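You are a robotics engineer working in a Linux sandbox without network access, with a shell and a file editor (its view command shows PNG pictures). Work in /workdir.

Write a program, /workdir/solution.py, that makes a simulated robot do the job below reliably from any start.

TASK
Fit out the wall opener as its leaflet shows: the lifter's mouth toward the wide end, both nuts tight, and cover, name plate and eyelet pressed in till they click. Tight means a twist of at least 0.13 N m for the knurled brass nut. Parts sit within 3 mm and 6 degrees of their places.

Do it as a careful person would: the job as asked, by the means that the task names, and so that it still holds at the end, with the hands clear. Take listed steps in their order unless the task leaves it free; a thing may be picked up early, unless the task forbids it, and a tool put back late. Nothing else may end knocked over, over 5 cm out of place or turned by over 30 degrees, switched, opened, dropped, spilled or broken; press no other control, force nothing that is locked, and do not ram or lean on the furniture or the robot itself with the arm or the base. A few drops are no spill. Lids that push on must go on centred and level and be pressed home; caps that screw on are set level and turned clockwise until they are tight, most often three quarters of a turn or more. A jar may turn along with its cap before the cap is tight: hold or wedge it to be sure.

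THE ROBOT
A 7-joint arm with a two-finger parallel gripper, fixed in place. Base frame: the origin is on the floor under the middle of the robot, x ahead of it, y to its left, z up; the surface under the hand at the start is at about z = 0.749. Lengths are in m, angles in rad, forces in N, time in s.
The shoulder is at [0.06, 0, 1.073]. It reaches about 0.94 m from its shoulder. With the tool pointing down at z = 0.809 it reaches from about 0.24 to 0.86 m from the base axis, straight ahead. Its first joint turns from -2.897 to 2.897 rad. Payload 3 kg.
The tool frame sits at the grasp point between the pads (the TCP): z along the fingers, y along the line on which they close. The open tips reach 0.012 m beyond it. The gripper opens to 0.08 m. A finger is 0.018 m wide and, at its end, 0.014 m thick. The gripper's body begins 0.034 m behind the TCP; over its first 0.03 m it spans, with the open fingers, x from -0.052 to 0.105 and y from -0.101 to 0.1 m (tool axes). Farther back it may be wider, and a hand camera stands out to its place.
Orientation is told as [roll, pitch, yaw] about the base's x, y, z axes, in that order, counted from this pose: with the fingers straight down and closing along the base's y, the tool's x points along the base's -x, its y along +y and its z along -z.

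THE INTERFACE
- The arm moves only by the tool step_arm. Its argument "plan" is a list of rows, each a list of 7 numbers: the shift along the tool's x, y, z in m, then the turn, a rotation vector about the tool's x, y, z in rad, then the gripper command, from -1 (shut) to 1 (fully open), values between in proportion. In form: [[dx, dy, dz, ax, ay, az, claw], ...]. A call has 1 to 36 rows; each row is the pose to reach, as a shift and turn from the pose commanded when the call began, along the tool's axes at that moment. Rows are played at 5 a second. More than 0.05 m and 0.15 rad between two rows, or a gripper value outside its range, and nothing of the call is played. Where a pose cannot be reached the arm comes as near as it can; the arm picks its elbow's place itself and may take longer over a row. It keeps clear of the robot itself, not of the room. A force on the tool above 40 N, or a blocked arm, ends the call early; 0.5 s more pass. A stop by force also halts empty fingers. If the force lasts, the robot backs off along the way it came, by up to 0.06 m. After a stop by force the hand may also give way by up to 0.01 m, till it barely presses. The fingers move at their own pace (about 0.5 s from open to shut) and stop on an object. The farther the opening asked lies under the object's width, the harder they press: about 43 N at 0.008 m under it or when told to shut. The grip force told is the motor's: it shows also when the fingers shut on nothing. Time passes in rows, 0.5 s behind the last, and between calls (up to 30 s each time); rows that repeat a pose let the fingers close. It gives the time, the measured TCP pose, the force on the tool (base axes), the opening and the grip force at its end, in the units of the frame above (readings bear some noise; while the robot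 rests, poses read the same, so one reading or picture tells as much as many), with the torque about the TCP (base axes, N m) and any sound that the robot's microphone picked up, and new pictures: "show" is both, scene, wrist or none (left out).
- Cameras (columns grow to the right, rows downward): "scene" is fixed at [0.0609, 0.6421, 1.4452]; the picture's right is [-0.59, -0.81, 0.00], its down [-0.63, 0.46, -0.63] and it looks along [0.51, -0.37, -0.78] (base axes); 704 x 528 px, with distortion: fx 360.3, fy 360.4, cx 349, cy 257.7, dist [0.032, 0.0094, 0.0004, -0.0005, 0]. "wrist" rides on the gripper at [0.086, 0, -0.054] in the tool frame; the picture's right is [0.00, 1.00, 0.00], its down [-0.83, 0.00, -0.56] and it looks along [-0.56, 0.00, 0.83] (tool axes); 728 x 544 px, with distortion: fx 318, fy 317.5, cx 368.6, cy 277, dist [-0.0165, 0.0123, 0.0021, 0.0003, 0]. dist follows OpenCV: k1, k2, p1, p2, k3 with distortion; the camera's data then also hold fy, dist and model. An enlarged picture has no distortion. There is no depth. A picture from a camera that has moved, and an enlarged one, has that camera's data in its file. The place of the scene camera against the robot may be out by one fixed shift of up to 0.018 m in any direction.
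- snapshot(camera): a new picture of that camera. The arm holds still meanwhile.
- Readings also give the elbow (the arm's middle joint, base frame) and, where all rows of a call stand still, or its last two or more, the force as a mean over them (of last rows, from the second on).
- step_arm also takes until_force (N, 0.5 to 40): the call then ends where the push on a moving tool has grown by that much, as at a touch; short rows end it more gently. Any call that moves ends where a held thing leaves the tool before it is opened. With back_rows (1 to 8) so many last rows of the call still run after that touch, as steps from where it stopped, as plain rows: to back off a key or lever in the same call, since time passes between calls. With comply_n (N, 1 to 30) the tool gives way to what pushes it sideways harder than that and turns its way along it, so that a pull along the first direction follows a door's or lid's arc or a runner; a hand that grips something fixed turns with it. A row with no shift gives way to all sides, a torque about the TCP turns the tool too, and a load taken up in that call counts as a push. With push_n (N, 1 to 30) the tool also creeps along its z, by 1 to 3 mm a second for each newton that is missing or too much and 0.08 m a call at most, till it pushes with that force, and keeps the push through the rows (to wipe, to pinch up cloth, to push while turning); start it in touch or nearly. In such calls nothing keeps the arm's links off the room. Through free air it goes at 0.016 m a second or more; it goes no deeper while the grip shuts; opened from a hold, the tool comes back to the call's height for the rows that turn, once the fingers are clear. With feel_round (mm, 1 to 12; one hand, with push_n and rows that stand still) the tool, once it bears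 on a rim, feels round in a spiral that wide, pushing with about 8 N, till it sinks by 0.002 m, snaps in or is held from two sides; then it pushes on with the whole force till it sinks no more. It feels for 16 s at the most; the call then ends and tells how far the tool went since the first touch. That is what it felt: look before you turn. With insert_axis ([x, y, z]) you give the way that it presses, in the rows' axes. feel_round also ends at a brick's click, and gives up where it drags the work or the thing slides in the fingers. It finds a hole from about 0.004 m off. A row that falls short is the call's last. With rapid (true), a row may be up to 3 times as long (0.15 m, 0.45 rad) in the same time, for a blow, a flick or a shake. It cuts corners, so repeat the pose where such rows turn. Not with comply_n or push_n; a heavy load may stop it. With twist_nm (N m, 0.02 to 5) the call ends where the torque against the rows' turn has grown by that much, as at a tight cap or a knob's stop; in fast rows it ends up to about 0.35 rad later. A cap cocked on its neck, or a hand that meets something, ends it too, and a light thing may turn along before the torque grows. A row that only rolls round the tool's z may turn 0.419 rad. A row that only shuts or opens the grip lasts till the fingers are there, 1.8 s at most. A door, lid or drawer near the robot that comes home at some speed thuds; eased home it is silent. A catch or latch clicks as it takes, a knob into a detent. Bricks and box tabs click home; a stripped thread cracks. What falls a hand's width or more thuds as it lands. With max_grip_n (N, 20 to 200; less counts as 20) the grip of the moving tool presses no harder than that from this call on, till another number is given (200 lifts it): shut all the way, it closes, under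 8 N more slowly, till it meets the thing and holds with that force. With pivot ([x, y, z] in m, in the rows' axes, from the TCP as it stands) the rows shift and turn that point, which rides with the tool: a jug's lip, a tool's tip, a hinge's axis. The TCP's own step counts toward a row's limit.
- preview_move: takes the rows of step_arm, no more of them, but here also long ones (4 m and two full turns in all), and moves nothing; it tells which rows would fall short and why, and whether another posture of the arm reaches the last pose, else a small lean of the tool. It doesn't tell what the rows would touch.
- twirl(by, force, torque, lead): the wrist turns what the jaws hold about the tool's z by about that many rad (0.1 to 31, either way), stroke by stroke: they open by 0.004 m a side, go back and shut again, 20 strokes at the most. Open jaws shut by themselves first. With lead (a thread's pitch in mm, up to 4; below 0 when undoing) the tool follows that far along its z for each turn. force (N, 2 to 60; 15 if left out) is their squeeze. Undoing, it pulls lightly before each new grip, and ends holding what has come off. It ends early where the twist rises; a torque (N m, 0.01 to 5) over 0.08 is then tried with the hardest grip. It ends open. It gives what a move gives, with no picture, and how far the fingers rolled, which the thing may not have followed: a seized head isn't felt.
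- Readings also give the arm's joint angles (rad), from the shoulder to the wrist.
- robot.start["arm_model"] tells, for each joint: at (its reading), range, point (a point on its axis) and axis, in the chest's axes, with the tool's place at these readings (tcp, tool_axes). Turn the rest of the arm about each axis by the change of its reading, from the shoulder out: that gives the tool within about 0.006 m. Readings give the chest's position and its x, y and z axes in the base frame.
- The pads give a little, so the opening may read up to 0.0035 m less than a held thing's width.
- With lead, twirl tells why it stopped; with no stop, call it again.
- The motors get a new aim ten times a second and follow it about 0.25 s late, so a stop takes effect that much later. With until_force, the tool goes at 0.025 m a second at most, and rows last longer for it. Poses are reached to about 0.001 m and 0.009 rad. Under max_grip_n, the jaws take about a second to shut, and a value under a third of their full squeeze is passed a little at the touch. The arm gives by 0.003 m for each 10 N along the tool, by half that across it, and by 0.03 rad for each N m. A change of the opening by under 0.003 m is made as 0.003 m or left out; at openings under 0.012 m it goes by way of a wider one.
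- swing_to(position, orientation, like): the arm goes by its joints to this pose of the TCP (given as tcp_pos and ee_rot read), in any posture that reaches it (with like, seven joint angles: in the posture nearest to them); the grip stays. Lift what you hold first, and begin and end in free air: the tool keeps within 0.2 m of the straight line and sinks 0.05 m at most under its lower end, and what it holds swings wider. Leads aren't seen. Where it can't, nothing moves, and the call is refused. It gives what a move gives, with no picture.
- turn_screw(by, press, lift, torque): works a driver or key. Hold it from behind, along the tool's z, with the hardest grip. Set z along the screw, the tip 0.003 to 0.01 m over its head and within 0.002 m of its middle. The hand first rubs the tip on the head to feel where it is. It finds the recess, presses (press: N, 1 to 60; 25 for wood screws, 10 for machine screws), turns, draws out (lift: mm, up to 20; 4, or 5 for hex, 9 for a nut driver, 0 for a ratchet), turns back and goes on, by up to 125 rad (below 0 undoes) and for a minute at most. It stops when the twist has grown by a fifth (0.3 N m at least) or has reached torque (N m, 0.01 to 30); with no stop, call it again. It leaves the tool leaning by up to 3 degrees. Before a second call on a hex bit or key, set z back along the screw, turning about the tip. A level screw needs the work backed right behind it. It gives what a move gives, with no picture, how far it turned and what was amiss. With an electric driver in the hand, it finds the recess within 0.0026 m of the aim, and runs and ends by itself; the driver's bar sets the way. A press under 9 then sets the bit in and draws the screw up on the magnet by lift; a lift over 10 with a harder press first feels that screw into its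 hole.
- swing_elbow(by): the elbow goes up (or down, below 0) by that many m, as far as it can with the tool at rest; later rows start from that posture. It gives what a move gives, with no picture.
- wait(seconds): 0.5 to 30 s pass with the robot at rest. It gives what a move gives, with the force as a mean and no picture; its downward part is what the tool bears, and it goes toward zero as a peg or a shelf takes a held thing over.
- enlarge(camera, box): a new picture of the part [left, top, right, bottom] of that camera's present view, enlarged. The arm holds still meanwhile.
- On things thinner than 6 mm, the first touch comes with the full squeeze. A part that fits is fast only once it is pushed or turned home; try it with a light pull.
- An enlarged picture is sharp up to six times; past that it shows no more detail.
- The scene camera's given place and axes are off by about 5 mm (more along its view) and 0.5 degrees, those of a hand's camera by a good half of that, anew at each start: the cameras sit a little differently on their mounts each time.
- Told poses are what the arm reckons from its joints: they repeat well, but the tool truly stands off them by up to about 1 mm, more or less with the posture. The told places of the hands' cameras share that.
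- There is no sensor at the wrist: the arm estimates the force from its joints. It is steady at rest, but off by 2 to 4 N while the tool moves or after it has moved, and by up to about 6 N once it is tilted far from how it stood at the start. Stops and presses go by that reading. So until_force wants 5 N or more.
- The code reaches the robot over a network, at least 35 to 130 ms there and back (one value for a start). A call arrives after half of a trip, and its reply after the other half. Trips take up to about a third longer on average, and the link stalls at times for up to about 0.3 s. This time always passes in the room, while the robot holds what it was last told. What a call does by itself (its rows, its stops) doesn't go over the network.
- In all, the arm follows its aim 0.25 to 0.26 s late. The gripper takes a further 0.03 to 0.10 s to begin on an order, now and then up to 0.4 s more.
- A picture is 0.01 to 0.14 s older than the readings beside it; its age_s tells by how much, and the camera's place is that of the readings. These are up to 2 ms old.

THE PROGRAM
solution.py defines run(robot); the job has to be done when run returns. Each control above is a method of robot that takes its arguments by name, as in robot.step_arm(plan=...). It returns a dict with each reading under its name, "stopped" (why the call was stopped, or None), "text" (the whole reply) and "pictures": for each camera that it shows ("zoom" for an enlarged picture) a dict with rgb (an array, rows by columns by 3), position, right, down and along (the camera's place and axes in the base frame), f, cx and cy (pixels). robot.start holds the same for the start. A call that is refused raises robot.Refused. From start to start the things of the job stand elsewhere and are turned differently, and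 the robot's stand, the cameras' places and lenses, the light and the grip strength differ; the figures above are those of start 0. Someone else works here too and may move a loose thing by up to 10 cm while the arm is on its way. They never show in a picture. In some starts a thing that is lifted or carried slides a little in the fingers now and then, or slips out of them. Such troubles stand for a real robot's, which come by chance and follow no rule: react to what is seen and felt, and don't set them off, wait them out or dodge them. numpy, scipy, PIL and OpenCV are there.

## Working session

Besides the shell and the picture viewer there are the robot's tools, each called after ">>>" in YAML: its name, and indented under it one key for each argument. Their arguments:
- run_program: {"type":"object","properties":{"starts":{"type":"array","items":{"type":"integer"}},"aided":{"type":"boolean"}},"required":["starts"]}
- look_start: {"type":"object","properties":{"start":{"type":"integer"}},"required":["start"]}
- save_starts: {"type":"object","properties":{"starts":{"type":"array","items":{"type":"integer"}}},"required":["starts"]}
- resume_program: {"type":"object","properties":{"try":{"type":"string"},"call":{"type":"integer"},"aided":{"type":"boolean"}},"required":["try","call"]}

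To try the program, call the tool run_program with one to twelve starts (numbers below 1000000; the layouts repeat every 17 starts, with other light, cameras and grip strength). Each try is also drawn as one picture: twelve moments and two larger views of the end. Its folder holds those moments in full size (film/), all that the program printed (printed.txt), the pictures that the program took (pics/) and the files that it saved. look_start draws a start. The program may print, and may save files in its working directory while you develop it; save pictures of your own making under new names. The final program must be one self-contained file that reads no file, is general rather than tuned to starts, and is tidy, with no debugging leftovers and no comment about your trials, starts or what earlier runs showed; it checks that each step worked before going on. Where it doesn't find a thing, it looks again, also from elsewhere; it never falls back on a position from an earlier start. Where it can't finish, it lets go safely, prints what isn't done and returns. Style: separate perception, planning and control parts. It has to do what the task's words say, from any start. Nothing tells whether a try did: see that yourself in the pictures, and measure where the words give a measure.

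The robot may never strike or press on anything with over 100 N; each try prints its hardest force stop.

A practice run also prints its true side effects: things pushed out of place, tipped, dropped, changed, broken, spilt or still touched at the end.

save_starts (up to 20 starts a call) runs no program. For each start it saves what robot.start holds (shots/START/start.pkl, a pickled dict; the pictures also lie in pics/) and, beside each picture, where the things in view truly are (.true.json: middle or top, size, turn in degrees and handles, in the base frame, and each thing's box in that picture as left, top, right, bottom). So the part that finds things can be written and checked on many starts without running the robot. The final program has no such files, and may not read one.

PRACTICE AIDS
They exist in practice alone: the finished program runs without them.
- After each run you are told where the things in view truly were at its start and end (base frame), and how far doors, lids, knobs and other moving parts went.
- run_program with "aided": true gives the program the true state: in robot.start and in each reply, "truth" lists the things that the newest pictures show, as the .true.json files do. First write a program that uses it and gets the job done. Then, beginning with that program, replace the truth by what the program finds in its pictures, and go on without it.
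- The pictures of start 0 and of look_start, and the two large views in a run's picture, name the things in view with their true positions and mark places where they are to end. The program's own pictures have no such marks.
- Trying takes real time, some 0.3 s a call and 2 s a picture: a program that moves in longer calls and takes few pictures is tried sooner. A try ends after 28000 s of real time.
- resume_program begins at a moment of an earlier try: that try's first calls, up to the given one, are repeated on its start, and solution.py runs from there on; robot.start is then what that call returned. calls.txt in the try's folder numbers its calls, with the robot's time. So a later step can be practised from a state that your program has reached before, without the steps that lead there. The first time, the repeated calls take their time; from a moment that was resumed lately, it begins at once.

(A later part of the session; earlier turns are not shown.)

```bash
cd /workdir && cat src/q_job.py
```

```text
class Fitter:
    """Carries out the leaflet's steps."""

    STATIONS = [(0.2, -0.11), (0.0, -0.11), (-0.2, -0.11)]
    EYE_HEIGHT, SAFE_HEIGHT, HOVER = 0.38, 0.2, 0.04
    TOUCH, PRESSES, NUT_SQUEEZE = 7, (18, 32), 35
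    PLAIN, FAIR = 0.58, 0.44
    ATTEMPTS = 9

    def __init__(self, robot):
        self.arm = Arm(robot)
        self.eyes = Eyes(robot, self.arm)
        self.bench = Bench()
        self.kind = self.grip = self.held = None
        self.upset = set()

    def planner(self, target=None):
        return Planner(self.arm.kinematics, self.bench.terrain(target))

    # ---- Looking around ----

    def travel(self, goal):
        """Take the empty hand to a pose over the top of everything."""
        arm, safe = self.arm, self.bench.table() + self.SAFE_HEIGHT
        if arm.pose[2, 3] < safe - 5 * MM:
            arm.move(raised(arm.pose, safe - arm.pose[2, 3]), 0.04)
        above = raised(goal, max(0.0, safe - goal[2, 3]))
        if not (arm.swing(above) or arm.move(above)) or not (above[2, 3] == goal[2, 3] or arm.move(goal, 0.04)):
            raise Setback("the arm did not get to its place")

    def look_from(self, point, pitch, winding):
        """Aim the camera at a point, with the hand turned by these degrees; tells whether that can be done."""
        kinematics = self.arm.kinematics
        hand = pose_of(yaw=kinematics.azimuth(pose_of(point)) + winding * DEG, pitch=pitch * DEG)
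        hand[:3, 3] = point - apply(hand @ self.eyes.mount, (0, 0, self.EYE_HEIGHT))
        if kinematics.slack(hand) < 0.03 or kinematics.posture(hand) is None:
            return False
        self.travel(hand)
        if self.arm.opening < FULL_OPENING - MM:
            self.arm.set_opening(FULL_OPENING)
        return True

    def overlook(self, point):
        """Put the camera high over a point; tells whether that can be done."""
        return any(self.look_from(point, *turns) for turns in itertools.product((34, 24, 12, 0), (0, 180, 90, -90)))

    def stations(self, tried=0):
        """Points along the front of the jig to look down on, a little elsewhere at each further try."""
        aside = 0.02 * np.array([np.cos(2.4 * tried), np.sin(2.4 * tried)]) * (tried > 0)
        return [apply(self.bench.plaque, (*(station + aside), -PLAQUE_HEIGHT)) for station in self.STATIONS]

    def find_plaque(self, tried):
        """Find the plaque with the scene camera and, after a miss, also by looking all over the bench."""
        views = [self.eyes.scene()]
        for bearing in np.arange(-70, 71, 35) * DEG if tried else []:
            if self.overlook(np.array([0.6 * np.cos(bearing), 0.6 * np.sin(bearing), self.bench.table()])):
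                views.append(self.eyes.snapshot())
        self.bench.guess_plaque(views[tried % 2:])
        for station in self.stations(tried):
            if self.overlook(station) and self.eyes.calibrate():
                break
        self.survey(tried)

    def survey(self, tried):
        """Measure the plaque, the parts and all that stands near them, by three views from each station."""
        arm, bench, shots = self.arm, self.bench, []
        for station in self.stations(tried):
            if self.overlook(station):
                centre = arm.aim
                shots.append([self.eyes.snapshot(bench.fitted())])
                for bearing in arm.kinematics.azimuth(centre) + np.array([135, -135]) * DEG:
                    arm.move(shifted(centre, 0.035 * np.array([np.cos(bearing), np.sin(bearing), 0])))
                    shots[-1].append(self.eyes.snapshot(bench.fitted()))
        views = sum(shots, [])
        correction = bench.measure_plaque(views, inverse(self.eyes.mount)[:3, 3]) if views else None
        if correction is None:
            raise Setback("the plaque is not in sight")
        self.eyes.mount = self.eyes.mount @ correction
        for view in views:
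            view.pose = view.pose @ correction
        middles = sorted(views[::3], key=lambda view: flat_distance(view.pose, bench.plaque))
        bench.note_standing(shots, [sighting for view in middles for sighting in bench.note_parts(view)])

    def lookouts(self, kind):
        """Points over which to look for a part: where it was last seen, and then all the stations."""
        known = sorted((other for other in self.bench.loose if other.kind is kind), key=lambda other: -other.score)
        return [other.pose[:3, 3] for other in known[:2]] + self.stations()

    def locate(self, seat):
        """Find a loose part for a seat; one that may have been upset is first studied from all sides."""
        searches, points = [self.find_standing, self.find_lying], self.lookouts(seat.kind)
        for search in searches[::-1] if seat.kind in self.upset else searches:
            found = search(seat, points)
            if found:
                return found
        raise Setback(f"no {seat.kind.name} is in sight")

    def find_standing(self, seat, points):
        """Look over the points for a part that plainly stands upright."""
        for _ in filter(self.overlook, points):
            for sighting in self.bench.note_parts(self.eyes.snapshot(self.bench.fitted())):
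                found = sighting.kind is seat.kind and self.inspect(sighting, 5 * MM, self.PLAIN)
                if found:
                    return found
        return None

    def find_lying(self, seat, points):
        """Look over the points for a part that may lie in any way."""
        studied = []
        for point in filter(self.overlook, points):
            view = self.eyes.snapshot()
            self.bench.note_parts(view)
            for place in self.bench.suspects(view, seat.kind, point):
                if all(np.linalg.norm(place - other) > 10 * MM for other in studied):
                    studied.append(place)
                    found = self.study(seat, place + seat.kind.middle)
                    if found:
                        return found
        return None

    def inspect(self, sighting, span, least):
        """Take a close look for a standing part within the span of where it was seen."""
        kind = sighting.kind
        view = self.eyes.zoom(apply(sighting.pose, kind.middle), kind.radius + span + 8 * MM, self.bench.fitted())
        return self.bench.confirm(view, sighting, span, least)

    def study(self, seat, middle):
        """Look at a point from above and from three sides for a part that may lie in any way."""
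        views, radius = [], seat.kind.radius + 25 * MM
        if self.overlook(middle):
            views.append(self.eyes.zoom(middle, radius, self.bench.fitted()))
        for side in (120, 0, -120):
            if any(self.look_from(middle, pitch, side + turn)
                   for pitch, turn in itertools.product((-4, 6, 16), (0, -25, 25, -50, 50, -70, 70))):
                views.append(self.eyes.zoom(middle, radius, self.bench.fitted()))
        return self.bench.identify(views, seat, middle, self.FAIR) if len(views) > 2 else None

    # ---- Taking and carrying ----

    def take(self, seat):
        """Grip the part for a seat; returns its transfer and whether that ends at the seat."""
        bench, kind = self.bench, seat.kind
        sighting = self.locate(seat)
        if sighting.tumbled:
            transfer = self.planner(sighting).righting(kind, bench.plaque, sighting.pose)
            if transfer.place is None:
                raise Setback(f"the tumbled {kind.name} cannot be reached")
            log('PLAN right', seat.name, transfer.grip, round(transfer.cost, 1), 'lean', round(np.arcsin(-transfer.pick[2, 0]) / DEG), round(np.arcsin(-transfer.place[2, 0]) / DEG), 'tilt', round(tilt_of(sighting.pose) / DEG), round(tilt_of(transfer.place @ inverse(transfer.pick) @ sighting.pose) / DEG))  #DEV
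            self.hover_over(transfer.pick, transfer.grip.opening)
            self.grasp(sighting, transfer.grip, transfer.pick)
            return transfer, False
        for _ in range(3):
            transfer, direct = self.planner(sighting).next_transfer(seat, bench.plaque, sighting.pose)
            if transfer.grip is None:
                raise Setback(f"the {kind.name} cannot be reached")
            log('PLAN', seat.name, direct, transfer.grip, round(transfer.cost, 1), 'lean', round(np.arcsin(-transfer.pick[2, 0]) / DEG))  #DEV
            self.hover_over(transfer.pick, transfer.grip.opening)
            planned, sighting = sighting, self.inspect(sighting, 12 * MM, self.FAIR)
            if sighting is None:
                raise Setback(f"the {kind.name} is no longer where it was")
            change = sighting.pose @ inverse(planned.pose)
            if flat_distance(sighting.pose, planned.pose) < 5 * MM and abs(yaw_of(change)) < 5 * DEG:
                self.grasp(sighting, transfer.grip, change @ transfer.pick)
                return transfer, direct
        raise Setback(f"the {kind.name} does not stay in its place")

    def grasp(self, sighting, grip, pick):
        arm, kind = self.arm, sighting.kind
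        depth = np.ptp(apply(sighting.pose, kind.corners)[:, 2]) + 3 * MM
        arm.move(raised(pick, depth), 0.01)
        if arm.push(depth, 9) and arm.pose[2, 3] > pick[2, 3] + 2.5 * MM:
            raise Setback(f"the fingers met something beside the {kind.name}")
        arm.relax()
        arm.set_opening(0.0)
        if abs(arm.gap - grip.width + 1.5 * MM) > (7 if sighting.tumbled else 3.5) * MM:
            arm.set_opening(grip.opening)
            raise Setback(f"the fingers did not close on the {kind.name}")
        self.kind, self.grip = kind, replace(grip, width=min(grip.width, arm.gap + 2 * MM))
        self.held = inverse(raised(pick, arm.pose[2, 3] - pick[2, 3])) @ sighting.pose
        self.bench.forget(sighting)

    def check_hold(self):
        if self.arm.gap < self.grip.width - 6 * MM:
            self.bench.note_left(self.kind, self.arm.pose @ self.held)
            self.held = None
            raise Setback(f"the {self.kind.name} slipped out of the fingers")

    def held_height(self):
        """How high the held part's underside is over the plaque's top."""
        return self.bench.height(self.arm.pose @ self.held)

    def carry(self, goal):
        """Lift the held part as little as will do and take it to the hand pose `goal`."""
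        arm = self.arm
        load = apply(self.held, np.vstack([solid.points for solid in self.kind.shape.solids]))
        route = self.planner().route(arm.aim, goal, arm.turn_to(goal), self.grip.width, load)
        arrived = arm.play(path(arm.aim, route[0], 0.0, 0.015) + route + path(route[-1], goal, 0.0, 0.015) + [goal])
        self.check_hold()
        if not arrived:
            raise Setback(f"the arm was stopped while it carried the {self.kind.name}")

    def let_go(self, opening):
        self.arm.relax()
        self.arm.set_opening(opening)
        self.held = None
        self.arm.rise(self.HOVER)

    def set_down(self, drop):
        """Lower the held part by `drop` at most, till it stands, and leave it there."""
        self.arm.push(drop, 6)
        self.check_hold()
        self.bench.note_left(self.kind, self.arm.pose @ self.held)
        self.let_go(self.grip.opening)

    def park(self, place):
        """Stand the held part on the bench at the hand pose `place`."""
        self.carry(raised(place, 12 * MM))
        self.set_down(14 * MM)

    def free_hand(self):
        """Put down whatever is held, on a free spot if one can be reached, and lift the hand clear."""
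        arm, bench = self.arm, self.bench
        with contextlib.suppress(Setback):
            if self.held is not None:
                place = self.planner().parking(self.kind, bench.plaque, arm.pose, self.held, self.grip.opening)
                if place is not None:
                    self.park(place)
        with contextlib.suppress(Setback):
            if self.held is not None:
                self.set_down(self.held_height() + PLAQUE_HEIGHT + 2 * MM)
            self.let_go(arm.gap + 7 * MM if arm.opening < arm.gap - 2 * MM else arm.opening)

    # ---- Seating ----

    def line_up(self, seat):
        """Bring the held part to hover over its seat, by pictures that show both."""
        arm, bench, kind = self.arm, self.bench, seat.kind
        hover = max(seat.mouth, 0) + Planner.HEADROOM
        for _ in range(5):
            part = arm.pose @ self.held
            view = self.eyes.zoom(apply(part, (0, 0, -6 * MM)), max(55 * MM, kind.radius + 15 * MM), bench.fitted())
            part, support = find_held(view, kind, arm.pose, part)
            if support < 0.45 or not bench.follow_plaque(view, (kind.shape, part)):
                raise Setback(f"the {kind.name} and its seat cannot be made out")
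            self.held = inverse(arm.pose) @ part
            goal = seat.pose(bench.plaque, hover)
            yaws = yaw_of(part) + np.array([0, -8, 8, -20, 20, -40, 40]) * DEG if kind.is_round else [yaw_of(goal)]
            goals = [pose_of(goal[:3, 3], yaw) @ inverse(self.held) for yaw in yaws]
            miss = twist_of(inverse(goals[0]) @ arm.pose)
            near = np.linalg.norm(miss[:3]) < 3.5 * MM and np.abs(miss[3:]).max() < 3 * DEG
            planner = None if near else self.planner()
            goal = next((goal for goal in goals
                         if near or planner.allows(raised(goal, seat.mouth - hover), self.grip.width)), None)
            if goal is None:
                raise Setback(f"the {kind.name} has slid too far in the fingers")
            arm.move(goal, 0.01)
            self.check_hold()
            if near:
                return
        raise Setback(f"the {kind.name} does not stay put in the fingers")

    def enter(self, seat):
        """Lower the held part into its seat, feeling round for the way in where it meets the rim."""
        arm, kind = self.arm, seat.kind
        end = seat.mouth - 1.5 * MM if kind is MAGNET else seat.home - 4 * MM
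        inside = seat.mouth + {MAGNET: 2, NUT: 0.5}.get(kind, -2.5) * MM
        for _ in range(3):
            self.line_up(seat)
            arm.push(self.held_height() - end, self.TOUCH)
            log('depth', round(self.held_height() * 1e3, 1), int(arm.clicked))  #DEV
            at_rim = -3 * MM < self.held_height() - seat.mouth < 2.5 * MM
            felt = at_rim and not arm.clicked and kind is not MAGNET and arm.feel_round(9)
            log('felt', felt, round(self.held_height() * 1e3, 1), int(arm.clicked)) if at_rim else 0  #DEV
            self.check_hold()
            if felt or arm.clicked or self.held_height() < inside:
                return
            arm.rise(max(seat.mouth, 0) + Planner.HEADROOM - self.held_height(), 0.01)
            self.check_hold()
        raise Setback(f"the {seat.name} did not go into its seat")

    def press(self):
        """Press down, harder each time, till a click has been heard."""
        for force in self.PRESSES:
            if not self.arm.clicked:
                self.arm.push(22 * MM, force)
                log('pressed', force, round(self.arm.pose[2, 3] * 1e3, 1), int(self.arm.clicked))  #DEV

    def place(self, seat):
        """Fetch a seat's part, by way of a new grip where that is needed, and put it in."""
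        arm = self.arm
        arm.clicked = False
        for _ in range(5):
            transfer, direct = self.take(seat)
            if direct:
                break
            self.park(transfer.place)
        else:
            raise Setback(f"no grip was found that can seat the {seat.name}")
        hover = max(seat.mouth, 0) + Planner.HEADROOM
        self.carry(raised(transfer.place, hover - self.bench.height(transfer.place @ self.held)))
        self.enter(seat)
        if seat.clicks:
            self.press()
        elif seat.kind is LIFTER:
            arm.push(max(0.0, self.held_height()) + 6 * MM, 12)
        elif seat.kind is NUT:
            axis = arm.aim @ self.held
            axis = pose_of(axis[:3, 3])
            arm.turn_about(axis, self.planner().free_turn(arm.aim, axis))
        self.let_go(STROKE_OPENING if seat.kind is NUT else self.grip.opening)

    # ---- Checking and finishing ----

    def examine(self, seat):
        """The pose of the part in the seat under the hand, or None if the seat is empty."""
        bench, kind = self.bench, seat.kind
        middle = seat.pose(bench.plaque, seat.home + kind.height / 2)[:3, 3]
        view = self.eyes.zoom(middle, max(60 * MM, kind.radius + 25 * MM), bench.fitted())
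        if not bench.follow_plaque(view, (kind.shape, seat.pose(bench.plaque, seat.home))):
            raise Setback("the plaque is not where it was")
        return bench.find_at(view, seat)

    def hover_over(self, hand, opening):
        """Take the empty hand to hover over a planned pose."""
        if hand is None:
            raise Setback("the hand cannot get at the seat")
        self.travel(raised(hand, self.HOVER))
        self.arm.set_opening(opening)

    def poke(self, seat):
        """Press the part in a seat down with the tips of the shut fingers."""
        arm = self.arm
        self.hover_over(self.planner().fingertips_on(seat, self.bench.plaque), 0.0)
        arm.push(self.HOVER + 4 * MM, self.TOUCH)
        if seat.clicks:
            self.press()
        else:
            arm.feel_round(9)
        arm.rise(self.HOVER)
        arm.set_opening(2 * seat.kind.inner_radius + 20 * MM)

    def run_down(self, axis, stroke, height):
        """Turn a nut down from a height over its home; tells whether it was then felt to be tight.

        The fingers squeeze so that they slip on the knurl at two to three times the twist asked for.
        The arm's sense of twist is noisy, so it has to stop several strokes; and as such a
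        stop jerks the nut back a little, plain strokes come last."""
        arm = self.arm

        def turn(height, **options):
            if not arm.regrip(raised(stroke.start, max(height, 0.0)), axis, self.NUT_SQUEEZE) or arm.gap < 15 * MM:
                raise Setback("the fingers lost the nut")
            arm.turn_about(axis, stroke.angle, **options)

        for level in np.arange(height, -NUT_PITCH, -NUT_PITCH * stroke.angle / (2 * np.pi)):
            turn(level)
        twist, stops = float(np.clip(0.007 * arm.squeeze, 0.15, 0.25)), []
        for _ in range(round(4 * np.pi / stroke.angle)):
            turn(0.0, twist_nm=twist)
            stops.append("torque" in arm.stopped)
            log('test', int(stops[-1]))  #DEV
            if sum(stops[-3:]) == 3 or sum(stops) == 5:
                turn(0.0)
                turn(0.0)
                return True
        return False

    def tighten(self, seat):
        """Take hold of the nut on a stud and turn it till it is tight."""
        arm, bench = self.arm, self.bench
        planned = seat.pose(bench.plaque, seat.home)
        stroke = self.planner().best_stroke(planned)
        self.hover_over(stroke and stroke.start, STROKE_OPENING)
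        nut = self.examine(seat)
        if nut is None:
            raise Setback(f"the {seat.name} is not on its stud")
        axis = seat.pose(bench.plaque, seat.home)
        start = axis @ inverse(planned) @ stroke.start
        left = np.clip(bench.height(nut) - seat.home, 0, 7 * MM)
        arm.move(raised(start, left + 16 * MM), 0.01)
        if arm.push(16 * MM, 9):
            raise Setback(f"the fingers met something beside the {seat.name}")
        tight = self.run_down(axis, replace(stroke, start=start), left)
        self.let_go(STROKE_OPENING)
        if not tight:
            raise Setback(f"the {seat.name} did not come tight")

    def take_out(self, seat, part):
        """Lift out a part that lies in its seat upside down, and leave it on the bench to be turned over."""
        planner, kind = self.planner(), seat.kind
        transfer = planner.transfer(kind, planner.holder(kind, part), planner.seater(seat, self.bench.plaque))
        self.hover_over(transfer.pick, transfer.grip and transfer.grip.opening)
        self.grasp(Sighting(kind, part), transfer.grip, transfer.pick)
        self.free_hand()
        self.bench.tops[kind] = -UP

    def fit(self, seat, tried):
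        """One attempt at a step of the leaflet, going on from what earlier attempts have left."""
        arm, bench, part = self.arm, self.bench, None
        if tried % 3 == 2:
            self.survey(tried)
        if tried:
            self.upset.add(seat.kind)
            self.hover_over(self.planner().fingertips_on(seat, bench.plaque), FULL_OPENING)
            part = self.examine(seat)
        if part is None or (tried > 2 and not bench.is_inside(seat, part)):
            self.place(seat)
            part = self.examine(seat)
        if seat.clicks and arm.clicked:
            return
        if part is None:
            raise Setback(f"the {seat.name} is not in its seat")
        if seat.kind is NUT:
            self.tighten(seat)
        elif seat.clicks or not bench.is_home(seat, part):
            self.poke(seat)
        else:
            return
        part = self.examine(seat)
        if seat.clicks and arm.clicked:
            return
        if part is None or not bench.is_home(seat, part):
            raise Setback(f"the {seat.name} is not all the way home")
        if seat.clicks:
            if tried and not seat.kind.shows_top:
                self.take_out(seat, part)
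            raise Setback(f"the {seat.name} did not click")

    def persist(self, step, *arguments):
        """Try a step till it works, freeing the hand after each setback; tells whether it did."""
        for tried in range(self.ATTEMPTS):
            try:
                step(*arguments, tried)
                return True
            except Setback as setback:
                print(f"Setback: {setback}.")
                self.free_hand()
        return False


def run(robot):
    fitter = Fitter(robot)
    if fitter.persist(fitter.find_plaque):
        for seat in LEAFLET:
            if not fitter.persist(fitter.fit, seat):
                break
            fitter.bench.seated.append(seat)
    with contextlib.suppress(Setback):
        fitter.overlook(fitter.bench.plaque[:3, 3])
        fitter.eyes.snapshot()  #DEV
    left = [seat.name for seat in LEAFLET if seat not in fitter.bench.seated]
    print(f"Not done: {', '.join(left)}." if left else "The wall opener is fitted out.")
```

```bash
cd /workdir && cat src/h_bench.py src/g_eyes.py src/p_arm.py
```

```text
class Bench:
    """What is known of the workplace: the plaque, the parts and whatever else stands about."""

    def __init__(self):
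        self.plaque = pose_of((0, 0, 0.77))
        self.colour = None
        self.standing = np.empty((0, 3))
        self.loose = []
        self.seated = []
        self.tops = {}

    def table(self):
        return self.plaque[2, 3] - PLAQUE_HEIGHT

    def fitted(self):
        """The (shape, pose) pairs of the parts that are on the plaque."""
        return [(seat.kind.shape, seat.pose(self.plaque, seat.home)) for seat in self.seated]

    def guess_plaque(self, views):
        """Take the plaque's rough pose from the view that shows it best."""
        plane, yaws = pose_of((0, 0, self.plaque[2, 3])), np.arange(0, 360, 4) * DEG
        matches = [scan(view, PLAQUE.rims, plane, (-0.1, 1.0, -0.95, 0.95), 3 * MM, yaws) for view in views]
        log('guess', [(round(float(a), 2), b[:3, 3].round(3).tolist(), round(yaw_of(b) / DEG)) for a, b in matches])  #DEV
        self.plaque = max(matches, key=lambda match: match[0])[1]

    def measure_plaque(self, views, pivot):
        """Find the plaque's pose from overhead views, and with it how the camera is turned about a pivot
        in its own frame. Returns that correction to the camera's pose, or None if the plaque is not found."""
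        def correction(values):
            return pose_of(pivot) @ twist_pose(np.r_[0, 0, 0, values[6:]]) @ pose_of(-pivot)

        nearest = min(views, key=lambda view: flat_distance(view.pose, self.plaque))
        poses = [self.plaque @ pose_of(yaw=yaw) for yaw in np.arange(-6, 7) * DEG]
        pose, _ = search_pose(nearest, PLAQUE, poses, shift_grid(np.eye(3)[:2], [0.07] * 2, 2 * MM), 2 * MM)
        values, support = fit_edges(
            views, PLAQUE, lambda values, view: inverse(view.pose @ correction(values)) @ pose @ twist_pose(values),
            [5 * MM] * 3 + [0, 0, 0.03] + [AIM_ERROR] * 3, np.array([6, 4, 3, 2, 1.5, 1.2, 1]) * MM)
        log('plaque', (pose @ twist_pose(values))[:3, 3].round(4), round(yaw_of(pose @ twist_pose(values)) / DEG, 2), (values[6:] / DEG).round(2), round(support, 2))  #DEV
        if support < 0.45:
            return None
        self.plaque = pose @ twist_pose(values)
        return correction(values)

    def follow_plaque(self, view, blocker):
        """Measure the plaque again from close by, as it has some play in its jig; tells whether it is there."""
        view.blockers.append(blocker)
        pose, support = fit_pose([view], PLAQUE, self.plaque, [1.5 * MM, 1.5 * MM, 0.3 * MM, 0, 0, 0.005],
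                                 np.r_[3 * MM, 2 * MM, FINE_REACHES])
        view.blockers.pop()
        log('follow', (twist_of(inverse(self.plaque) @ pose) * 1e3).round(2), round(support, 2))  #DEV
        if support > 0.3:
            self.plaque = pose
        return support > 0.3

    def note_parts(self, view):
        """Bring the loose parts up to date with an overhead view; returns those seen in it."""
        colour = bench_colour(view, self.plaque)
        self.colour = self.colour if colour is None else colour
        kinds = dict.fromkeys(seat.kind for seat in LEAFLET if seat not in self.seated)
        seen = [sighting for sighting in find_parts(view, self.plaque, kinds, self.colour)
                if all(flat_distance(sighting.pose, pose) > 12 * MM for _, pose in self.fitted())]
        log('seen', [(s.kind.name, s.pose[:3, 3].round(3).tolist(), round(float(s.score), 2)) for s in seen])  #DEV
        self.loose = seen + [old for old in self.loose if not in_full_view(view, old)
                             and not any(overlap(old, new) for new in seen)]
        return seen

    def forget(self, sighting):
        self.loose = [other for other in self.loose if other is not sighting]

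    def accept(self, kind, match, least):
        """Match all kinds of this one's colour; returns the sighting if it wins with a good enough score."""
        found = [match(rival) for rival in KINDS if rival.colour == kind.colour]
        log('confirm', [(s.kind.name, s.pose[:3, 3].round(4).tolist(), round(yaw_of(s.pose) / DEG), round(tilt_of(s.pose) / DEG), round(float(s.edges), 2), round(float(s.colour), 2)) for s in found])  #DEV
        best = max(found, key=lambda sighting: sighting.close_score)
        keep('confirm', kind=best.kind.name, pose=best.pose, score=best.score, plaque=self.plaque)  #DEV
        if best.close_score < least:
            return None
        self.loose = [best] + [other for other in self.loose if not overlap(other, best)]
        return best if best.kind is kind else None

    def confirm(self, view, sighting, span, least):
        """The part as a close view shows it near an earlier sighting, or None if it is not there."""
        place = sighting.pose[:3, 3]
        self.forget(sighting)
        return self.accept(sighting.kind, lambda kind: match_part(view, kind, place, span, 0.8 * MM, self.colour), least)

    def suspects(self, view, kind, point):
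        """Places near a point where a view shows something of a part's colour, the nearest first."""
        fitted = [seat.pose(self.plaque, 0) for seat in self.seated if seat.kind.colour == kind.colour]
        places = [place for place in colour_places(view, self.plaque, kind, self.colour)
                  if np.linalg.norm(place - point) < 0.2
                  and all(flat_distance(pose_of(place), pose) > 12 * MM for pose in fitted)]
        return sorted(places, key=lambda place: np.linalg.norm(place - point))

    def identify(self, views, seat, middle, least):
        """The part for a seat, however it lies near a point, or None if it is not there to be taken."""
        keep('study', kind=seat.kind.name, middle=middle, count=len(views), plaque=self.plaque, colour=self.colour, seated=[s.name for s in self.seated])  #DEV
        sighting = self.accept(seat.kind, lambda kind: find_tumbled(views, kind, middle, self.colour), least)
        if sighting is None or self.is_inside(seat, sighting.pose):
            return None
        if not seat.kind.shows_top and sighting.pose[:3, 2] @ self.tops.get(seat.kind, UP) < 0:
            sighting.pose = sighting.pose @ pose_of(2 * seat.kind.middle, roll=np.pi)
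        x, y, z = sighting.pose[:3, 3]
        ground = ground_height(self.plaque, (x, y, z))
        if tilt_of(sighting.pose) < 5 * DEG and abs(z - ground) < 3.5 * MM:
            sighting.pose, sighting.tumbled = pose_of((x, y, ground), yaw_of(sighting.pose)), False
        return sighting

    def note_left(self, kind, pose):
        """Note that a part left the fingers at this pose: where to look for it, and which way its top faced."""
        self.loose.append(Sighting(kind, pose_of((*apply(pose, kind.middle)[:2], self.table()), yaw_of(pose))))
        self.tops[kind] = pose[:3, 2]

    def find_at(self, view, seat):
        """The pose of the part in a seat, as a close view shows it, or None if the seat is empty."""
        sighting = find_seated(view, seat, self.plaque, self.colour)
        keep('seated', seat=seat.name, pose=sighting.pose, score=sighting.score, plaque=self.plaque)  #DEV
        return sighting.pose if sighting.score > LIKELY else None

    def height(self, pose):
        """How high a pose is over the plaque's top."""
        return pose[2, 3] - self.plaque[2, 3]

    def is_inside(self, seat, pose):
        """Whether a part has entered its seat, so that pulling at it might lift the plaque."""
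        return (flat_distance(pose, seat.pose(self.plaque, 0)) < 4 * MM and tilt_of(pose) < 6 * DEG
                and self.height(pose) < seat.mouth - 1 * MM)

    def is_home(self, seat, pose):
        return self.height(pose) < seat.home + 2.5 * MM and tilt_of(pose) < 4 * DEG

    def note_standing(self, shots, sightings):
        """Map what is neither the jig nor a part, from groups of overhead views side by side."""
        points = np.vstack([standing_points(views, self.table()) for views in shots])
        points = without_ghosts(points, sum(shots, []), self.colour)
        local = apply(inverse(self.plaque), points)
        known = (np.abs(local[:, :2]) < (np.abs(JIG_OUTLINE).max(0) + 12) * MM).all(1)
        for sighting in sightings:
            known |= np.linalg.norm(points[:, :2] - sighting.pose[:2, 3], axis=1) < sighting.kind.radius + 10 * MM
        self.standing = points[~known | (points[:, 2] > self.table() + 60 * MM)]

    def terrain(self, target=None):
        """The height map. Of the part that is to be taken, it holds no more than the bare shape of a tumbled one."""
        things = [(shape, pose, 1 * MM) for shape, pose in self.fitted()]
        things += [(other.kind.shape, other.pose, 2 * MM) for other in self.loose
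                   if other is not target and (other.tumbled or other.pose[2, 3] < self.table() + 5 * MM)]
        standing = self.standing
        if target is not None:
            offsets = standing - apply(target.pose, target.kind.middle)
            standing = standing[np.linalg.norm(offsets, axis=1) > target.kind.radius + 8 * MM]
            things += [(target.kind.shape, target.pose, 0.0)] * target.tumbled
        return Terrain(self.plaque, standing, things)


AIM_ERROR = 0.3 * DEG


class Eyes:
    """Takes pictures with the hand camera, whose place on the hand it checks against the fingers."""

    def __init__(self, robot, arm):
        self.robot, self.arm = robot, arm
        self.lens = robot.start["pictures"]["wrist"]
        self.told_mount = self.mount = inverse(arm.pose) @ told_pose(self.lens)
        self.mount_support = 0.0

    def view(self, picture, blockers):
        hand = self.arm.pose
        return View(picture, hand @ self.mount, [(finger_shape(self.arm.gap), hand), *blockers])

    def scene(self):
        picture = self.robot.snapshot(camera="scene")["pictures"]["scene"]
        return View(picture, told_pose(picture))

    def snapshot(self, blockers=()):
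        return self.view(self.robot.snapshot(camera="wrist")["pictures"]["wrist"], blockers)

    def enlarged(self, points):
        """An enlarged picture that takes in these points."""
        whole = View(self.lens, self.arm.pose @ self.mount)
        size = np.array(whole.rgb.shape[1::-1])
        pixels = np.clip(whole.project(points), 0, size)
        half = size / 2 * np.clip((np.ptp(pixels, axis=0) / size).max(), 1 / 6, 1)
        middle = np.clip((pixels.min(0) + pixels.max(0)) / 2, half, size - half)
        box = np.r_[middle - half, middle + half].round().astype(int).tolist()
        return self.robot.enlarge(camera="wrist", box=box)["pictures"]["zoom"]

    def zoom(self, centre, radius, blockers=()):
        around = radius * np.vstack([np.eye(3), -np.eye(3)]) @ (self.arm.pose @ self.mount)[:3, :3].T
        return self.view(self.enlarged(centre + around[[0, 1, 3, 4]]), blockers)

    def calibrate(self):
        """Find the camera's place on the hand from the open fingers; tells whether they were clear to see."""
        marks = FINGER_MARKS.rims[:, :3]
        picture = self.enlarged(apply(self.arm.pose, np.vstack([marks * 1.25, marks * 0.8])))
        view = View(picture, self.told_mount)
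        shifts = shift_grid(np.eye(3), [7 * MM] * 3, 0.7 * MM)
        fingers, _ = search_pose(view, FINGER_MARKS, [np.eye(4)], shifts, 0.7 * MM)
        fingers, support = fit_pose([view], FINGER_MARKS, fingers, [2 * MM] * 3 + [AIM_ERROR] * 3)
        log('mount', (fingers[:3, 3] * 1e3).round(1), round(support, 2))  #DEV
        if support > max(self.mount_support, 0.4):
            self.mount, self.mount_support = inverse(fingers) @ self.told_mount, support
        return self.mount_support > 0.85


# ======================================================================================
# Control
# ======================================================================================

class Setback(Exception):
    """A step did not work as planned, and may be tried again."""


class Arm:
    """Moves the hand through poses in the base frame and keeps its latest reading."""

    MOST_ROWS = 36

    def __init__(self, robot):
        self.robot = robot
        self.kinematics = Kinematics(robot.start)
        self.clicked = False
        self.note(robot.start)
        self.aim, self.opening = self.pose, self.gap

    def note(self, reading):
        roll, pitch, yaw = reading["ee_rot"]
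        self.pose = pose_of(reading["tcp_pos"], yaw, pitch, roll)
        self.last_joint = reading["joint angles"][6]
        self.gap, self.squeeze = reading["finger_gap"], reading["grip_force"]
        self.clicked |= any(sound in str(reading.get("heard")) for sound in ("snap", "click"))
        self.stopped = reading.get("stopped") or ""

    def play(self, poses, openings=None, **options):
        """Go through the poses; tells whether the last one was reached without a stop."""
        openings = openings or [self.opening] * len(poses)
        rows = list(zip(poses, np.clip(2 * np.array(openings) / FULL_OPENING - 1, -1, 1).tolist()))
        self.opening = openings[-1]
        for first in range(0, len(rows), self.MOST_ROWS):
            batch = rows[first:first + self.MOST_ROWS]
            origin = inverse(self.aim @ TOOL_IN_HAND)
            plan = [[*twist_of(origin @ pose @ TOOL_IN_HAND).tolist(), claw] for pose, claw in batch]
            try:
                reading = self.robot.step_arm(plan=plan, **options)
            except self.robot.Refused as refusal:
                raise Setback(f"a move was refused: {refusal}") from refusal
            self.note(reading)
            if any("out of reach" in key for key in reading) and distance(self.pose, batch[-1][0]) > 4 * MM:
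                self.stopped = self.stopped or "out of reach"
            self.aim = self.pose if self.stopped else batch[-1][0]
            if self.stopped:
                return False
        return True

    def turn_to(self, goal):
        return self.kinematics.turn(self.pose, self.last_joint, goal)

    def move(self, goal, step=0.03):
        """Go straight to a pose through free air, making up for half of the arm's present miss."""
        self.aim = self.aim @ twist_pose(twist_of(inverse(self.aim) @ self.pose) / 2)
        return self.play(path(self.aim, goal, self.turn_to(goal), step) + [goal])

    def rise(self, height, step=0.02, **options):
        """Go straight up, or down if the height is below zero."""
        start, goal = self.aim, raised(self.aim, height)
        reached = self.play(path(start, goal, 0.0, step) + [goal], **options)
        if not reached:
            self.aim = raised(start, self.pose[2, 3] - start[2, 3])
        return reached

    def push(self, depth, force):
        """Go down by the depth at most; tells whether something pushed back with this force."""
        return not self.rise(-depth, (2 if force < 20 else 1) * MM, until_force=force)

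    def feel_round(self, force):
        """Bear down and feel round for a hole; tells whether one was felt."""
        down = -(self.aim @ TOOL_IN_HAND)[2, :3]
        self.play([self.aim] * 3, push_n=force, feel_round=3, insert_axis=down.tolist())
        self.aim = self.pose
        return "sank" in self.stopped

    def turn_about(self, axis, angle, **options):
        """Turn clockwise about a nut's axis and sink with its thread; returns how far it turned."""
        start = self.aim
        angles = np.linspace(0, angle, int(angle / 0.14) + 2)[1:]
        self.play([raised(turned_about(axis, -turn, start), -NUT_PITCH * turn / (2 * np.pi))
                   for turn in angles], **options)
        return wrap(yaw_of(start) - yaw_of(self.aim))

    def regrip(self, goal, axis, squeeze):
        """Open, turn back about a nut's axis to the goal and shut again with this squeeze."""
        angle = wrap(yaw_of(goal) - yaw_of(self.aim))
        back = [turned_about(axis, -turn, goal) for turn in np.linspace(angle, 0, int(abs(angle) / 0.14) + 2)]
        return self.play([self.aim] + back + [goal] * 2, [STROKE_OPENING] * (len(back) + 1) + [0.0] * 2,
                         max_grip_n=squeeze)

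    def relax(self):
        """Stop bearing down on what is under the hand."""
        if self.pose[2, 3] - self.aim[2, 3] > 1 * MM:
            self.rise(self.pose[2, 3] - self.aim[2, 3])

    def set_opening(self, opening):
        self.play([self.aim] * 2, [opening] * 2, max_grip_n=200)

    def swing(self, goal):
        """Go by the joints to a pose in free air, ending with the elbow up."""
        posture = self.kinematics.posture(goal, swivel=True)
        if posture is None:
            return False
        try:
            self.note(self.robot.swing_to(
                position=goal[:3, 3].tolist(), like=posture.tolist(),
                orientation=Rotation.from_matrix(goal[:3, :3]).as_euler("xyz").tolist()))
        except self.robot.Refused:
            return False
        self.aim = self.pose if self.stopped else goal
        return not self.stopped
```

```bash
cd /workdir && cat src/f_parts.py; grep -n "second nut\|Setback\|study\|identify\|PLAN" runs/026_start54/log.txt | cut -c1-220 | tail -n 30; ls runs/026_start54
```

```text
# ======================================================================================
# Perception: finding the parts
# ======================================================================================

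LIKELY = 0.36


@dataclass(eq=False)
class Sighting:
    """A part as it was seen, and how well its edges and its colour matched, each from 0 to 1."""
    kind: Kind
    pose: np.ndarray
    edges: float = 1.0
    colour: float = 1.0
    tumbled: bool = False

    @property
    def score(self):
        return self.edges * self.colour

    @property
    def close_score(self):
        """The score from close by, where edges are sharp and bright metal mirrors what is near."""
        return self.edges * (1 + self.colour) / 2


def tints(rgb, bench):
    """Lightness, redness and blueness against the bench's colour, all as log ratios."""
    ratio = np.log(rgb.astype(np.float32) + 8) - np.log(bench + 8).astype(np.float32)
    return ratio - ratio[..., 1:2] * np.float32([1, 0, 1])


def likeness(kind, rgb, bench):
    """How much each colour is that of a kind of part, from 0 to 1."""
    mean, spread = np.float32(kind.colour)[:, [1, 0, 2]]
    return 1 / (1 + (((tints(rgb, bench) - mean) / spread) ** 2).sum(-1) ** 2 / 9)


def bench_colour(view, plaque):
    """The colour of the bench top, from a band around the jig."""
    band = np.vstack([rim(JIG_OUTLINE + np.sign(JIG_OUTLINE) * width, -PLAQUE_HEIGHT / MM, 0, 5)[:, :3]
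                      for width in (12, 20, 28)])
    points = apply(plaque, band)
    pixels = view.project(points)
    seen = view.inside(pixels) & ~view.blocked(points)
    return np.median(sample(view.smooth, pixels[seen][None])[0], 0) if seen.sum() > 40 else None


def ground_height(plaque, point):
    """The height of what a part at this point stands on: the plaque, its jig or the bench."""
    x, y, _ = apply(inverse(plaque), point) / MM
    for outline, height in ((PLAQUE_OUTLINE, PLAQUE_HEIGHT), (JIG_OUTLINE, JIG_HEIGHT)):
        if cv2.pointPolygonTest(np.float32(outline), (x, y), False) > 0:
            return plaque[2, 3] - PLAQUE_HEIGHT + height
    return plaque[2, 3] - PLAQUE_HEIGHT


def colour_spots(kind, image, bench, grain, count):
    """Cells of a top view at the middle of patches with the colour and the size of a part."""
    inner = kind.radius / grain + 0.5
    outer = inner + 6 * MM / grain
    steps = np.arange(-int(outer), int(outer) + 1)
    radii = np.hypot(*np.meshgrid(steps, steps))
    disc, ring = radii <= inner, (radii > inner + 2) & (radii <= outer)
    kernel = (disc - ring * disc.sum() / ring.sum()) * grain ** 2 / kind.area
    response = cv2.filter2D(likeness(kind, image, bench), -1, np.float32(kernel))
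    spots = []
    while len(spots) < count and response.max() > 0.2:
        row, column = np.unravel_index(response.argmax(), response.shape)
        spots.append((row, column))
        cv2.circle(response, (int(column), int(row)), int(inner), 0.0, -1)
    return spots


def colour_match(view, kind, pose, bench):
    """How well what is in sight of a part's outline is filled with its colour, from 0 to 1."""
    corners = apply(pose, kind.corners)
    corners = corners[~view.blocked(corners)]
    if len(corners) < 3:
        return 0.0
    outline = cv2.convexHull(np.int32(view.project(corners).round()))
    mask = cv2.fillConvexPoly(np.zeros(view.rgb.shape[:2], np.uint8), outline, 1) > 0
    return min(1.0, likeness(kind, view.smooth[mask], bench).mean() / 0.55) if mask.any() else 0.0


def match_part(view, kind, place, span, grain, bench):
    """The best pose of a part that stands within the span of a place."""
    yaws = [0.0] if kind.is_round else np.linspace(0, 2 * np.pi, 72, endpoint=False)
    poses = [pose_of(place, yaw) for yaw in yaws]
    pose, agreement = search_pose(view, kind.shape, poses, shift_grid(np.eye(3)[:2], [span] * 2, grain), grain)
    spread = [3 * MM, 3 * MM, 0, 0, 0, 0 if kind.is_round else 0.1]
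    fits = [fit_pose([view], kind.shape, pose @ pose_of(yaw=yaw), spread, np.r_[2 * grain, grain, FINE_REACHES])
            for yaw in ([0.0] if kind.is_round else [0.0, np.pi])]
    pose, support = max(fits, key=lambda fit: fit[1])
    return Sighting(kind, pose, np.sqrt(max(agreement, 0) * support), colour_match(view, kind, pose, bench))


def overlap(a, b):
    return flat_distance(a.pose, b.pose) < 0.75 * (a.kind.inner_radius + b.kind.inner_radius)


def in_full_view(view, sighting):
    corners = apply(sighting.pose, sighting.kind.corners)
    return view.inside(view.project(corners), 30).all() and not view.blocked(corners).any()


def colour_places(view, plaque, kind, bench, grain=1.5 * MM):
    """Points on the ground around the plaque where something of a part's colour and size stands."""
    plane = raised(plaque, 10 * MM - PLAQUE_HEIGHT)
    image, seen, points = top_view(view, plane, (-0.38, 0.3, -0.4, 0.16), grain)
    image[~seen] = bench
    eye, places = view.pose[:3, 3], []
    for cell in colour_spots(kind, image, bench, grain, 5):
        spot = points[cell]
        if not view.blocked(spot[None])[0]:
            ground = ground_height(plaque, spot)
            place = spot + (eye - spot) * (ground + 0.6 * kind.height - spot[2]) / (eye[2] - spot[2])
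            places.append(np.r_[place[:2], ground_height(plaque, place)])
    return places


def find_parts(view, plaque, kinds, bench):
    """Sightings of these kinds of parts standing around the plaque, the best first."""
    sightings = [match_part(view, kind, place, 0.4 * kind.radius, 1.5 * MM, bench)
                 for kind in kinds for place in colour_places(view, plaque, kind, bench)]
    kept = []
    for sighting in sorted(sightings, key=lambda sighting: -sighting.score):
        if sighting.score > LIKELY and not any(overlap(sighting, other) for other in kept):
            kept.append(sighting)
    return kept


@functools.cache
def attitudes(kind):
    """The ways in which a part may come to lie, as poses that have its middle at the origin."""
    if kind.is_round:
        turns = [pose_of(yaw=yaw, pitch=tilt) for tilt in np.linspace(0, np.pi, 15)
                 for yaw in np.linspace(0, 2 * np.pi, 1 + int(28 * np.sin(tilt)), endpoint=False)]
    else:
        hull = ConvexHull(kind.corners)
        sides = np.diff(kind.corners[hull.simplices], axis=1)
        faces = hull.equations[np.linalg.norm(np.cross(sides[:, 0], sides[:, 1]), axis=1) > 1.5e-4, :3]
        tilted = [pose_of(yaw=yaw * DEG, pitch=tilt * DEG)[:3, 2]
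                  for tilt in (14, 28, 42) for yaw in range(0, 360, 45)]
        turns = [pose_of(yaw=yaw * DEG, pitch=-np.arcsin(x), roll=np.arctan2(y, z))
                 for x, y, z in [*np.unique(-faces.round(1), axis=0), *tilted] for yaw in range(0, 360, 8)]
    return [turn @ pose_of(-kind.middle) for turn in turns if kind.shows_top or turn[2, 2] > -0.1]


def find_tumbled(views, kind, middle, bench):
    """The best pose of a part that lies in any way near a point, by views from several sides."""
    grain, span = max(1.2 * MM, kind.radius / 20), 10 * MM + 0.2 * kind.radius
    trials = [(shifted(attitude, middle), [], []) for attitude in attitudes(kind)]
    for view in views:
        shifts = shift_grid(view.pose[:3, :2].T, [span] * 2, grain)
        for pose, agreements, middles in trials:
            found, agreement = search_pose(view, kind.shape, [pose], shifts, grain)
            agreements.append(max(agreement, 0))
            middles.append(apply(found, kind.middle))
        trials = sorted(trials, key=lambda trial: -sum(trial[1]))[:max(12, len(trials) // 3)]

    def fit(pose, agreements, middles):
        """Refine a trial; each view may be off by a little, as the camera's aim is not exact."""
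        pose = shifted(pose, meeting_point(np.array([view.pose[:3, 3] for view in views]), np.array(middles)) - middle)

        def local(values, view):
            aside = values[6:].reshape(-1, 2)[views.index(view)]
            return shifted(inverse(view.pose) @ pose @ twist_pose(values), (*aside, 0))

        spread = [3 * MM] * 3 + [0.15, 0.15, 0 if kind.is_round else 0.15] + [2 * MM] * (2 * len(views))
        values, support = fit_edges(views, kind.shape, local, spread, np.r_[3 * MM, 2 * MM, 1.5 * MM, FINE_REACHES])
        count = sum(len(view.edges(kind.shape, local(values, view))[0]) for view in views)
        return (support - 0.4) * count, pose @ twist_pose(values), np.sqrt(np.mean(agreements) * support)

    fits = [fit(*trial) for trial in trials[:12]]
    for merit, pose, edges in fits: log('   trial', kind.name, round(merit), round(edges, 2), apply(pose, kind.middle).round(4), pose[:3, 2].round(2), round(yaw_of(pose) / DEG))  #DEV
    _, pose, edges = max(fits, key=lambda result: result[0])
    return Sighting(kind, pose, edges, np.mean([colour_match(view, kind, pose, bench) for view in views]), True)


def find_seated(view, seat, plaque, bench):
    """The best pose of a part that is somewhere between the mouth of its seat and home."""
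    kind, grain = seat.kind, 0.7 * MM
    view.blockers.append((SLAB, raised(plaque, min(0, seat.home + kind.height - 1.3 * MM))))
    poses = [seat.pose(plaque, height) for height in np.arange(seat.home, seat.mouth + 2 * MM, grain)]
    pose, agreement = search_pose(view, kind.shape, poses, np.zeros((1, 3)), grain)
    spread = [0.4 * MM, 0.4 * MM, 2 * MM, 0.03, 0.03, 0 if kind.is_round else 0.01]
    pose, support = fit_pose([view], kind.shape, pose, spread, np.r_[2 * MM, 1.6 * MM, FINE_REACHES])
    log('seated', (twist_of(inverse(seat.pose(plaque, seat.home)) @ pose) * 1e3).round(1), round(agreement, 2), round(support, 2), round(colour_match(view, kind, pose, bench), 2))  #DEV
    return Sighting(kind, pose, np.sqrt(max(agreement, 0) * support), colour_match(view, kind, pose, bench))


def find_held(view, kind, hand, expected):
    """The pose of a part between the fingers, where it may have slid from the expected pose."""
    level = pose_of(hand[:3, 3], yaw_of(hand))

    def fit(pose, spread, reaches):
        def moved(twist):
            return level @ twist_pose(twist) @ inverse(level) @ pose

        twist, support = fit_edges([view], kind.shape, lambda t, v: inverse(v.pose) @ moved(t), spread, reaches)
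        return moved(twist), support

    spin = 0 if kind.is_round else 0.01
    firm = fit(expected, [2 * MM, 1 * MM, 0.2 * MM, 0, 0, spin], np.r_[3 * MM, 2 * MM, FINE_REACHES])
    tilted = [level @ pose_of(pitch=pitch) @ inverse(level) @ expected for pitch in np.arange(-24, 25, 6) * DEG]
    guess, _ = search_pose(view, kind.shape, tilted, shift_grid(level[:3, [0, 2]].T, [9 * MM] * 2, 0.7 * MM), 0.7 * MM)
    slid = fit(guess, [2 * MM, 1 * MM, 2 * MM, 0, 0.1, spin], np.r_[1.5 * MM, FINE_REACHES])
    for name, (pose, support) in (('firm', firm), ('slid', slid)):  #DEV
        log('held', name, (twist_of(inverse(level) @ pose @ inverse(expected) @ level) * 1e3).round(1), round(support, 2))  #DEV
    keep('held', kind=kind.name, expected=expected, firm=firm, slid=slid)  #DEV
    return slid if slid[1] > firm[1] + 0.08 else firm
33:PLAN magnet True Grip(width=0.025, tips=0.0058, yaw=0.0, x=0.0, y=0.0, cost=0.0, play=0.011, leans=(-0.17453292519943295, 0.17453292519943295)) 3.2 lean -8
63:PLAN cover True Grip(width=0.039799999999999995, tips=0.0075, yaw=0.0, x=0.0, y=0.0, cost=0.0, play=0.011, leans=(-0.2792526803190927, 0.7853981633974483)) 0.0 lean 0
98:PLAN name plate True Grip(width=0.06, tips=0.0075, yaw=3.141592653589793, x=0.003, y=0.0, cost=0.8, play=0.011, leans=(-0.2792526803190927, 0.7853981633974483)) 1.1 lean 0
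134:PLAN eyelet True Grip(width=0.024, tips=0.0095, yaw=0.0, x=0.0, y=0.0, cost=0.0, play=0.011, leans=(-0.2792526803190927, 0.7853981633974483)) 1.4 lean -15
169:PLAN lifter True Grip(width=0.04, tips=0.0075, yaw=3.141592653589793, x=0.002, y=0.0, cost=0.0, play=0.011, leans=(-0.2792526803190927, 0.7853981633974483)) 0.8 lean -8
199:PLAN first nut True Grip(width=0.0206, tips=0.0075, yaw=0.0, x=0.0, y=0.0, cost=0.0, play=0.011, leans=(-0.2792526803190927, 0.7853981633974483)) 0.2 lean 0
362:PLAN second nut True Grip(width=0.0206, tips=0.0075, yaw=0.0, x=0.0, y=0.0, cost=0.0, play=0.011, leans=(-0.2792526803190927, 0.7853981633974483)) 0.6 lean 0
372:PRINT Setback: the nut slipped out of the fingers.
452:PLAN right second nut Grip(width=0.0206, tips=0.0075, yaw=0.0, x=0.0, y=0.0, cost=0.0, play=0.011, leans=(-0.2792526803190927, 0.7853981633974483)) 13.5 lean 0 0 tilt 2 1
460:PRINT Setback: the arm was stopped while it carried the nut.
488:PRINT Setback: the plaque is not in sight.
496:PRINT Setback: the plaque is not where it was.
505:PRINT Setback: the plaque is not where it was.
528:PRINT Setback: the plaque is not in sight.
536:PRINT Setback: the plaque is not where it was.
545:PRINT Setback: the plaque is not where it was.
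568:PRINT Setback: the plaque is not in sight.
573:PRINT Not done: second nut.
calls.txt
film
film.png
log.txt
pics
printed.txt
solution.py
stream.pkl
```

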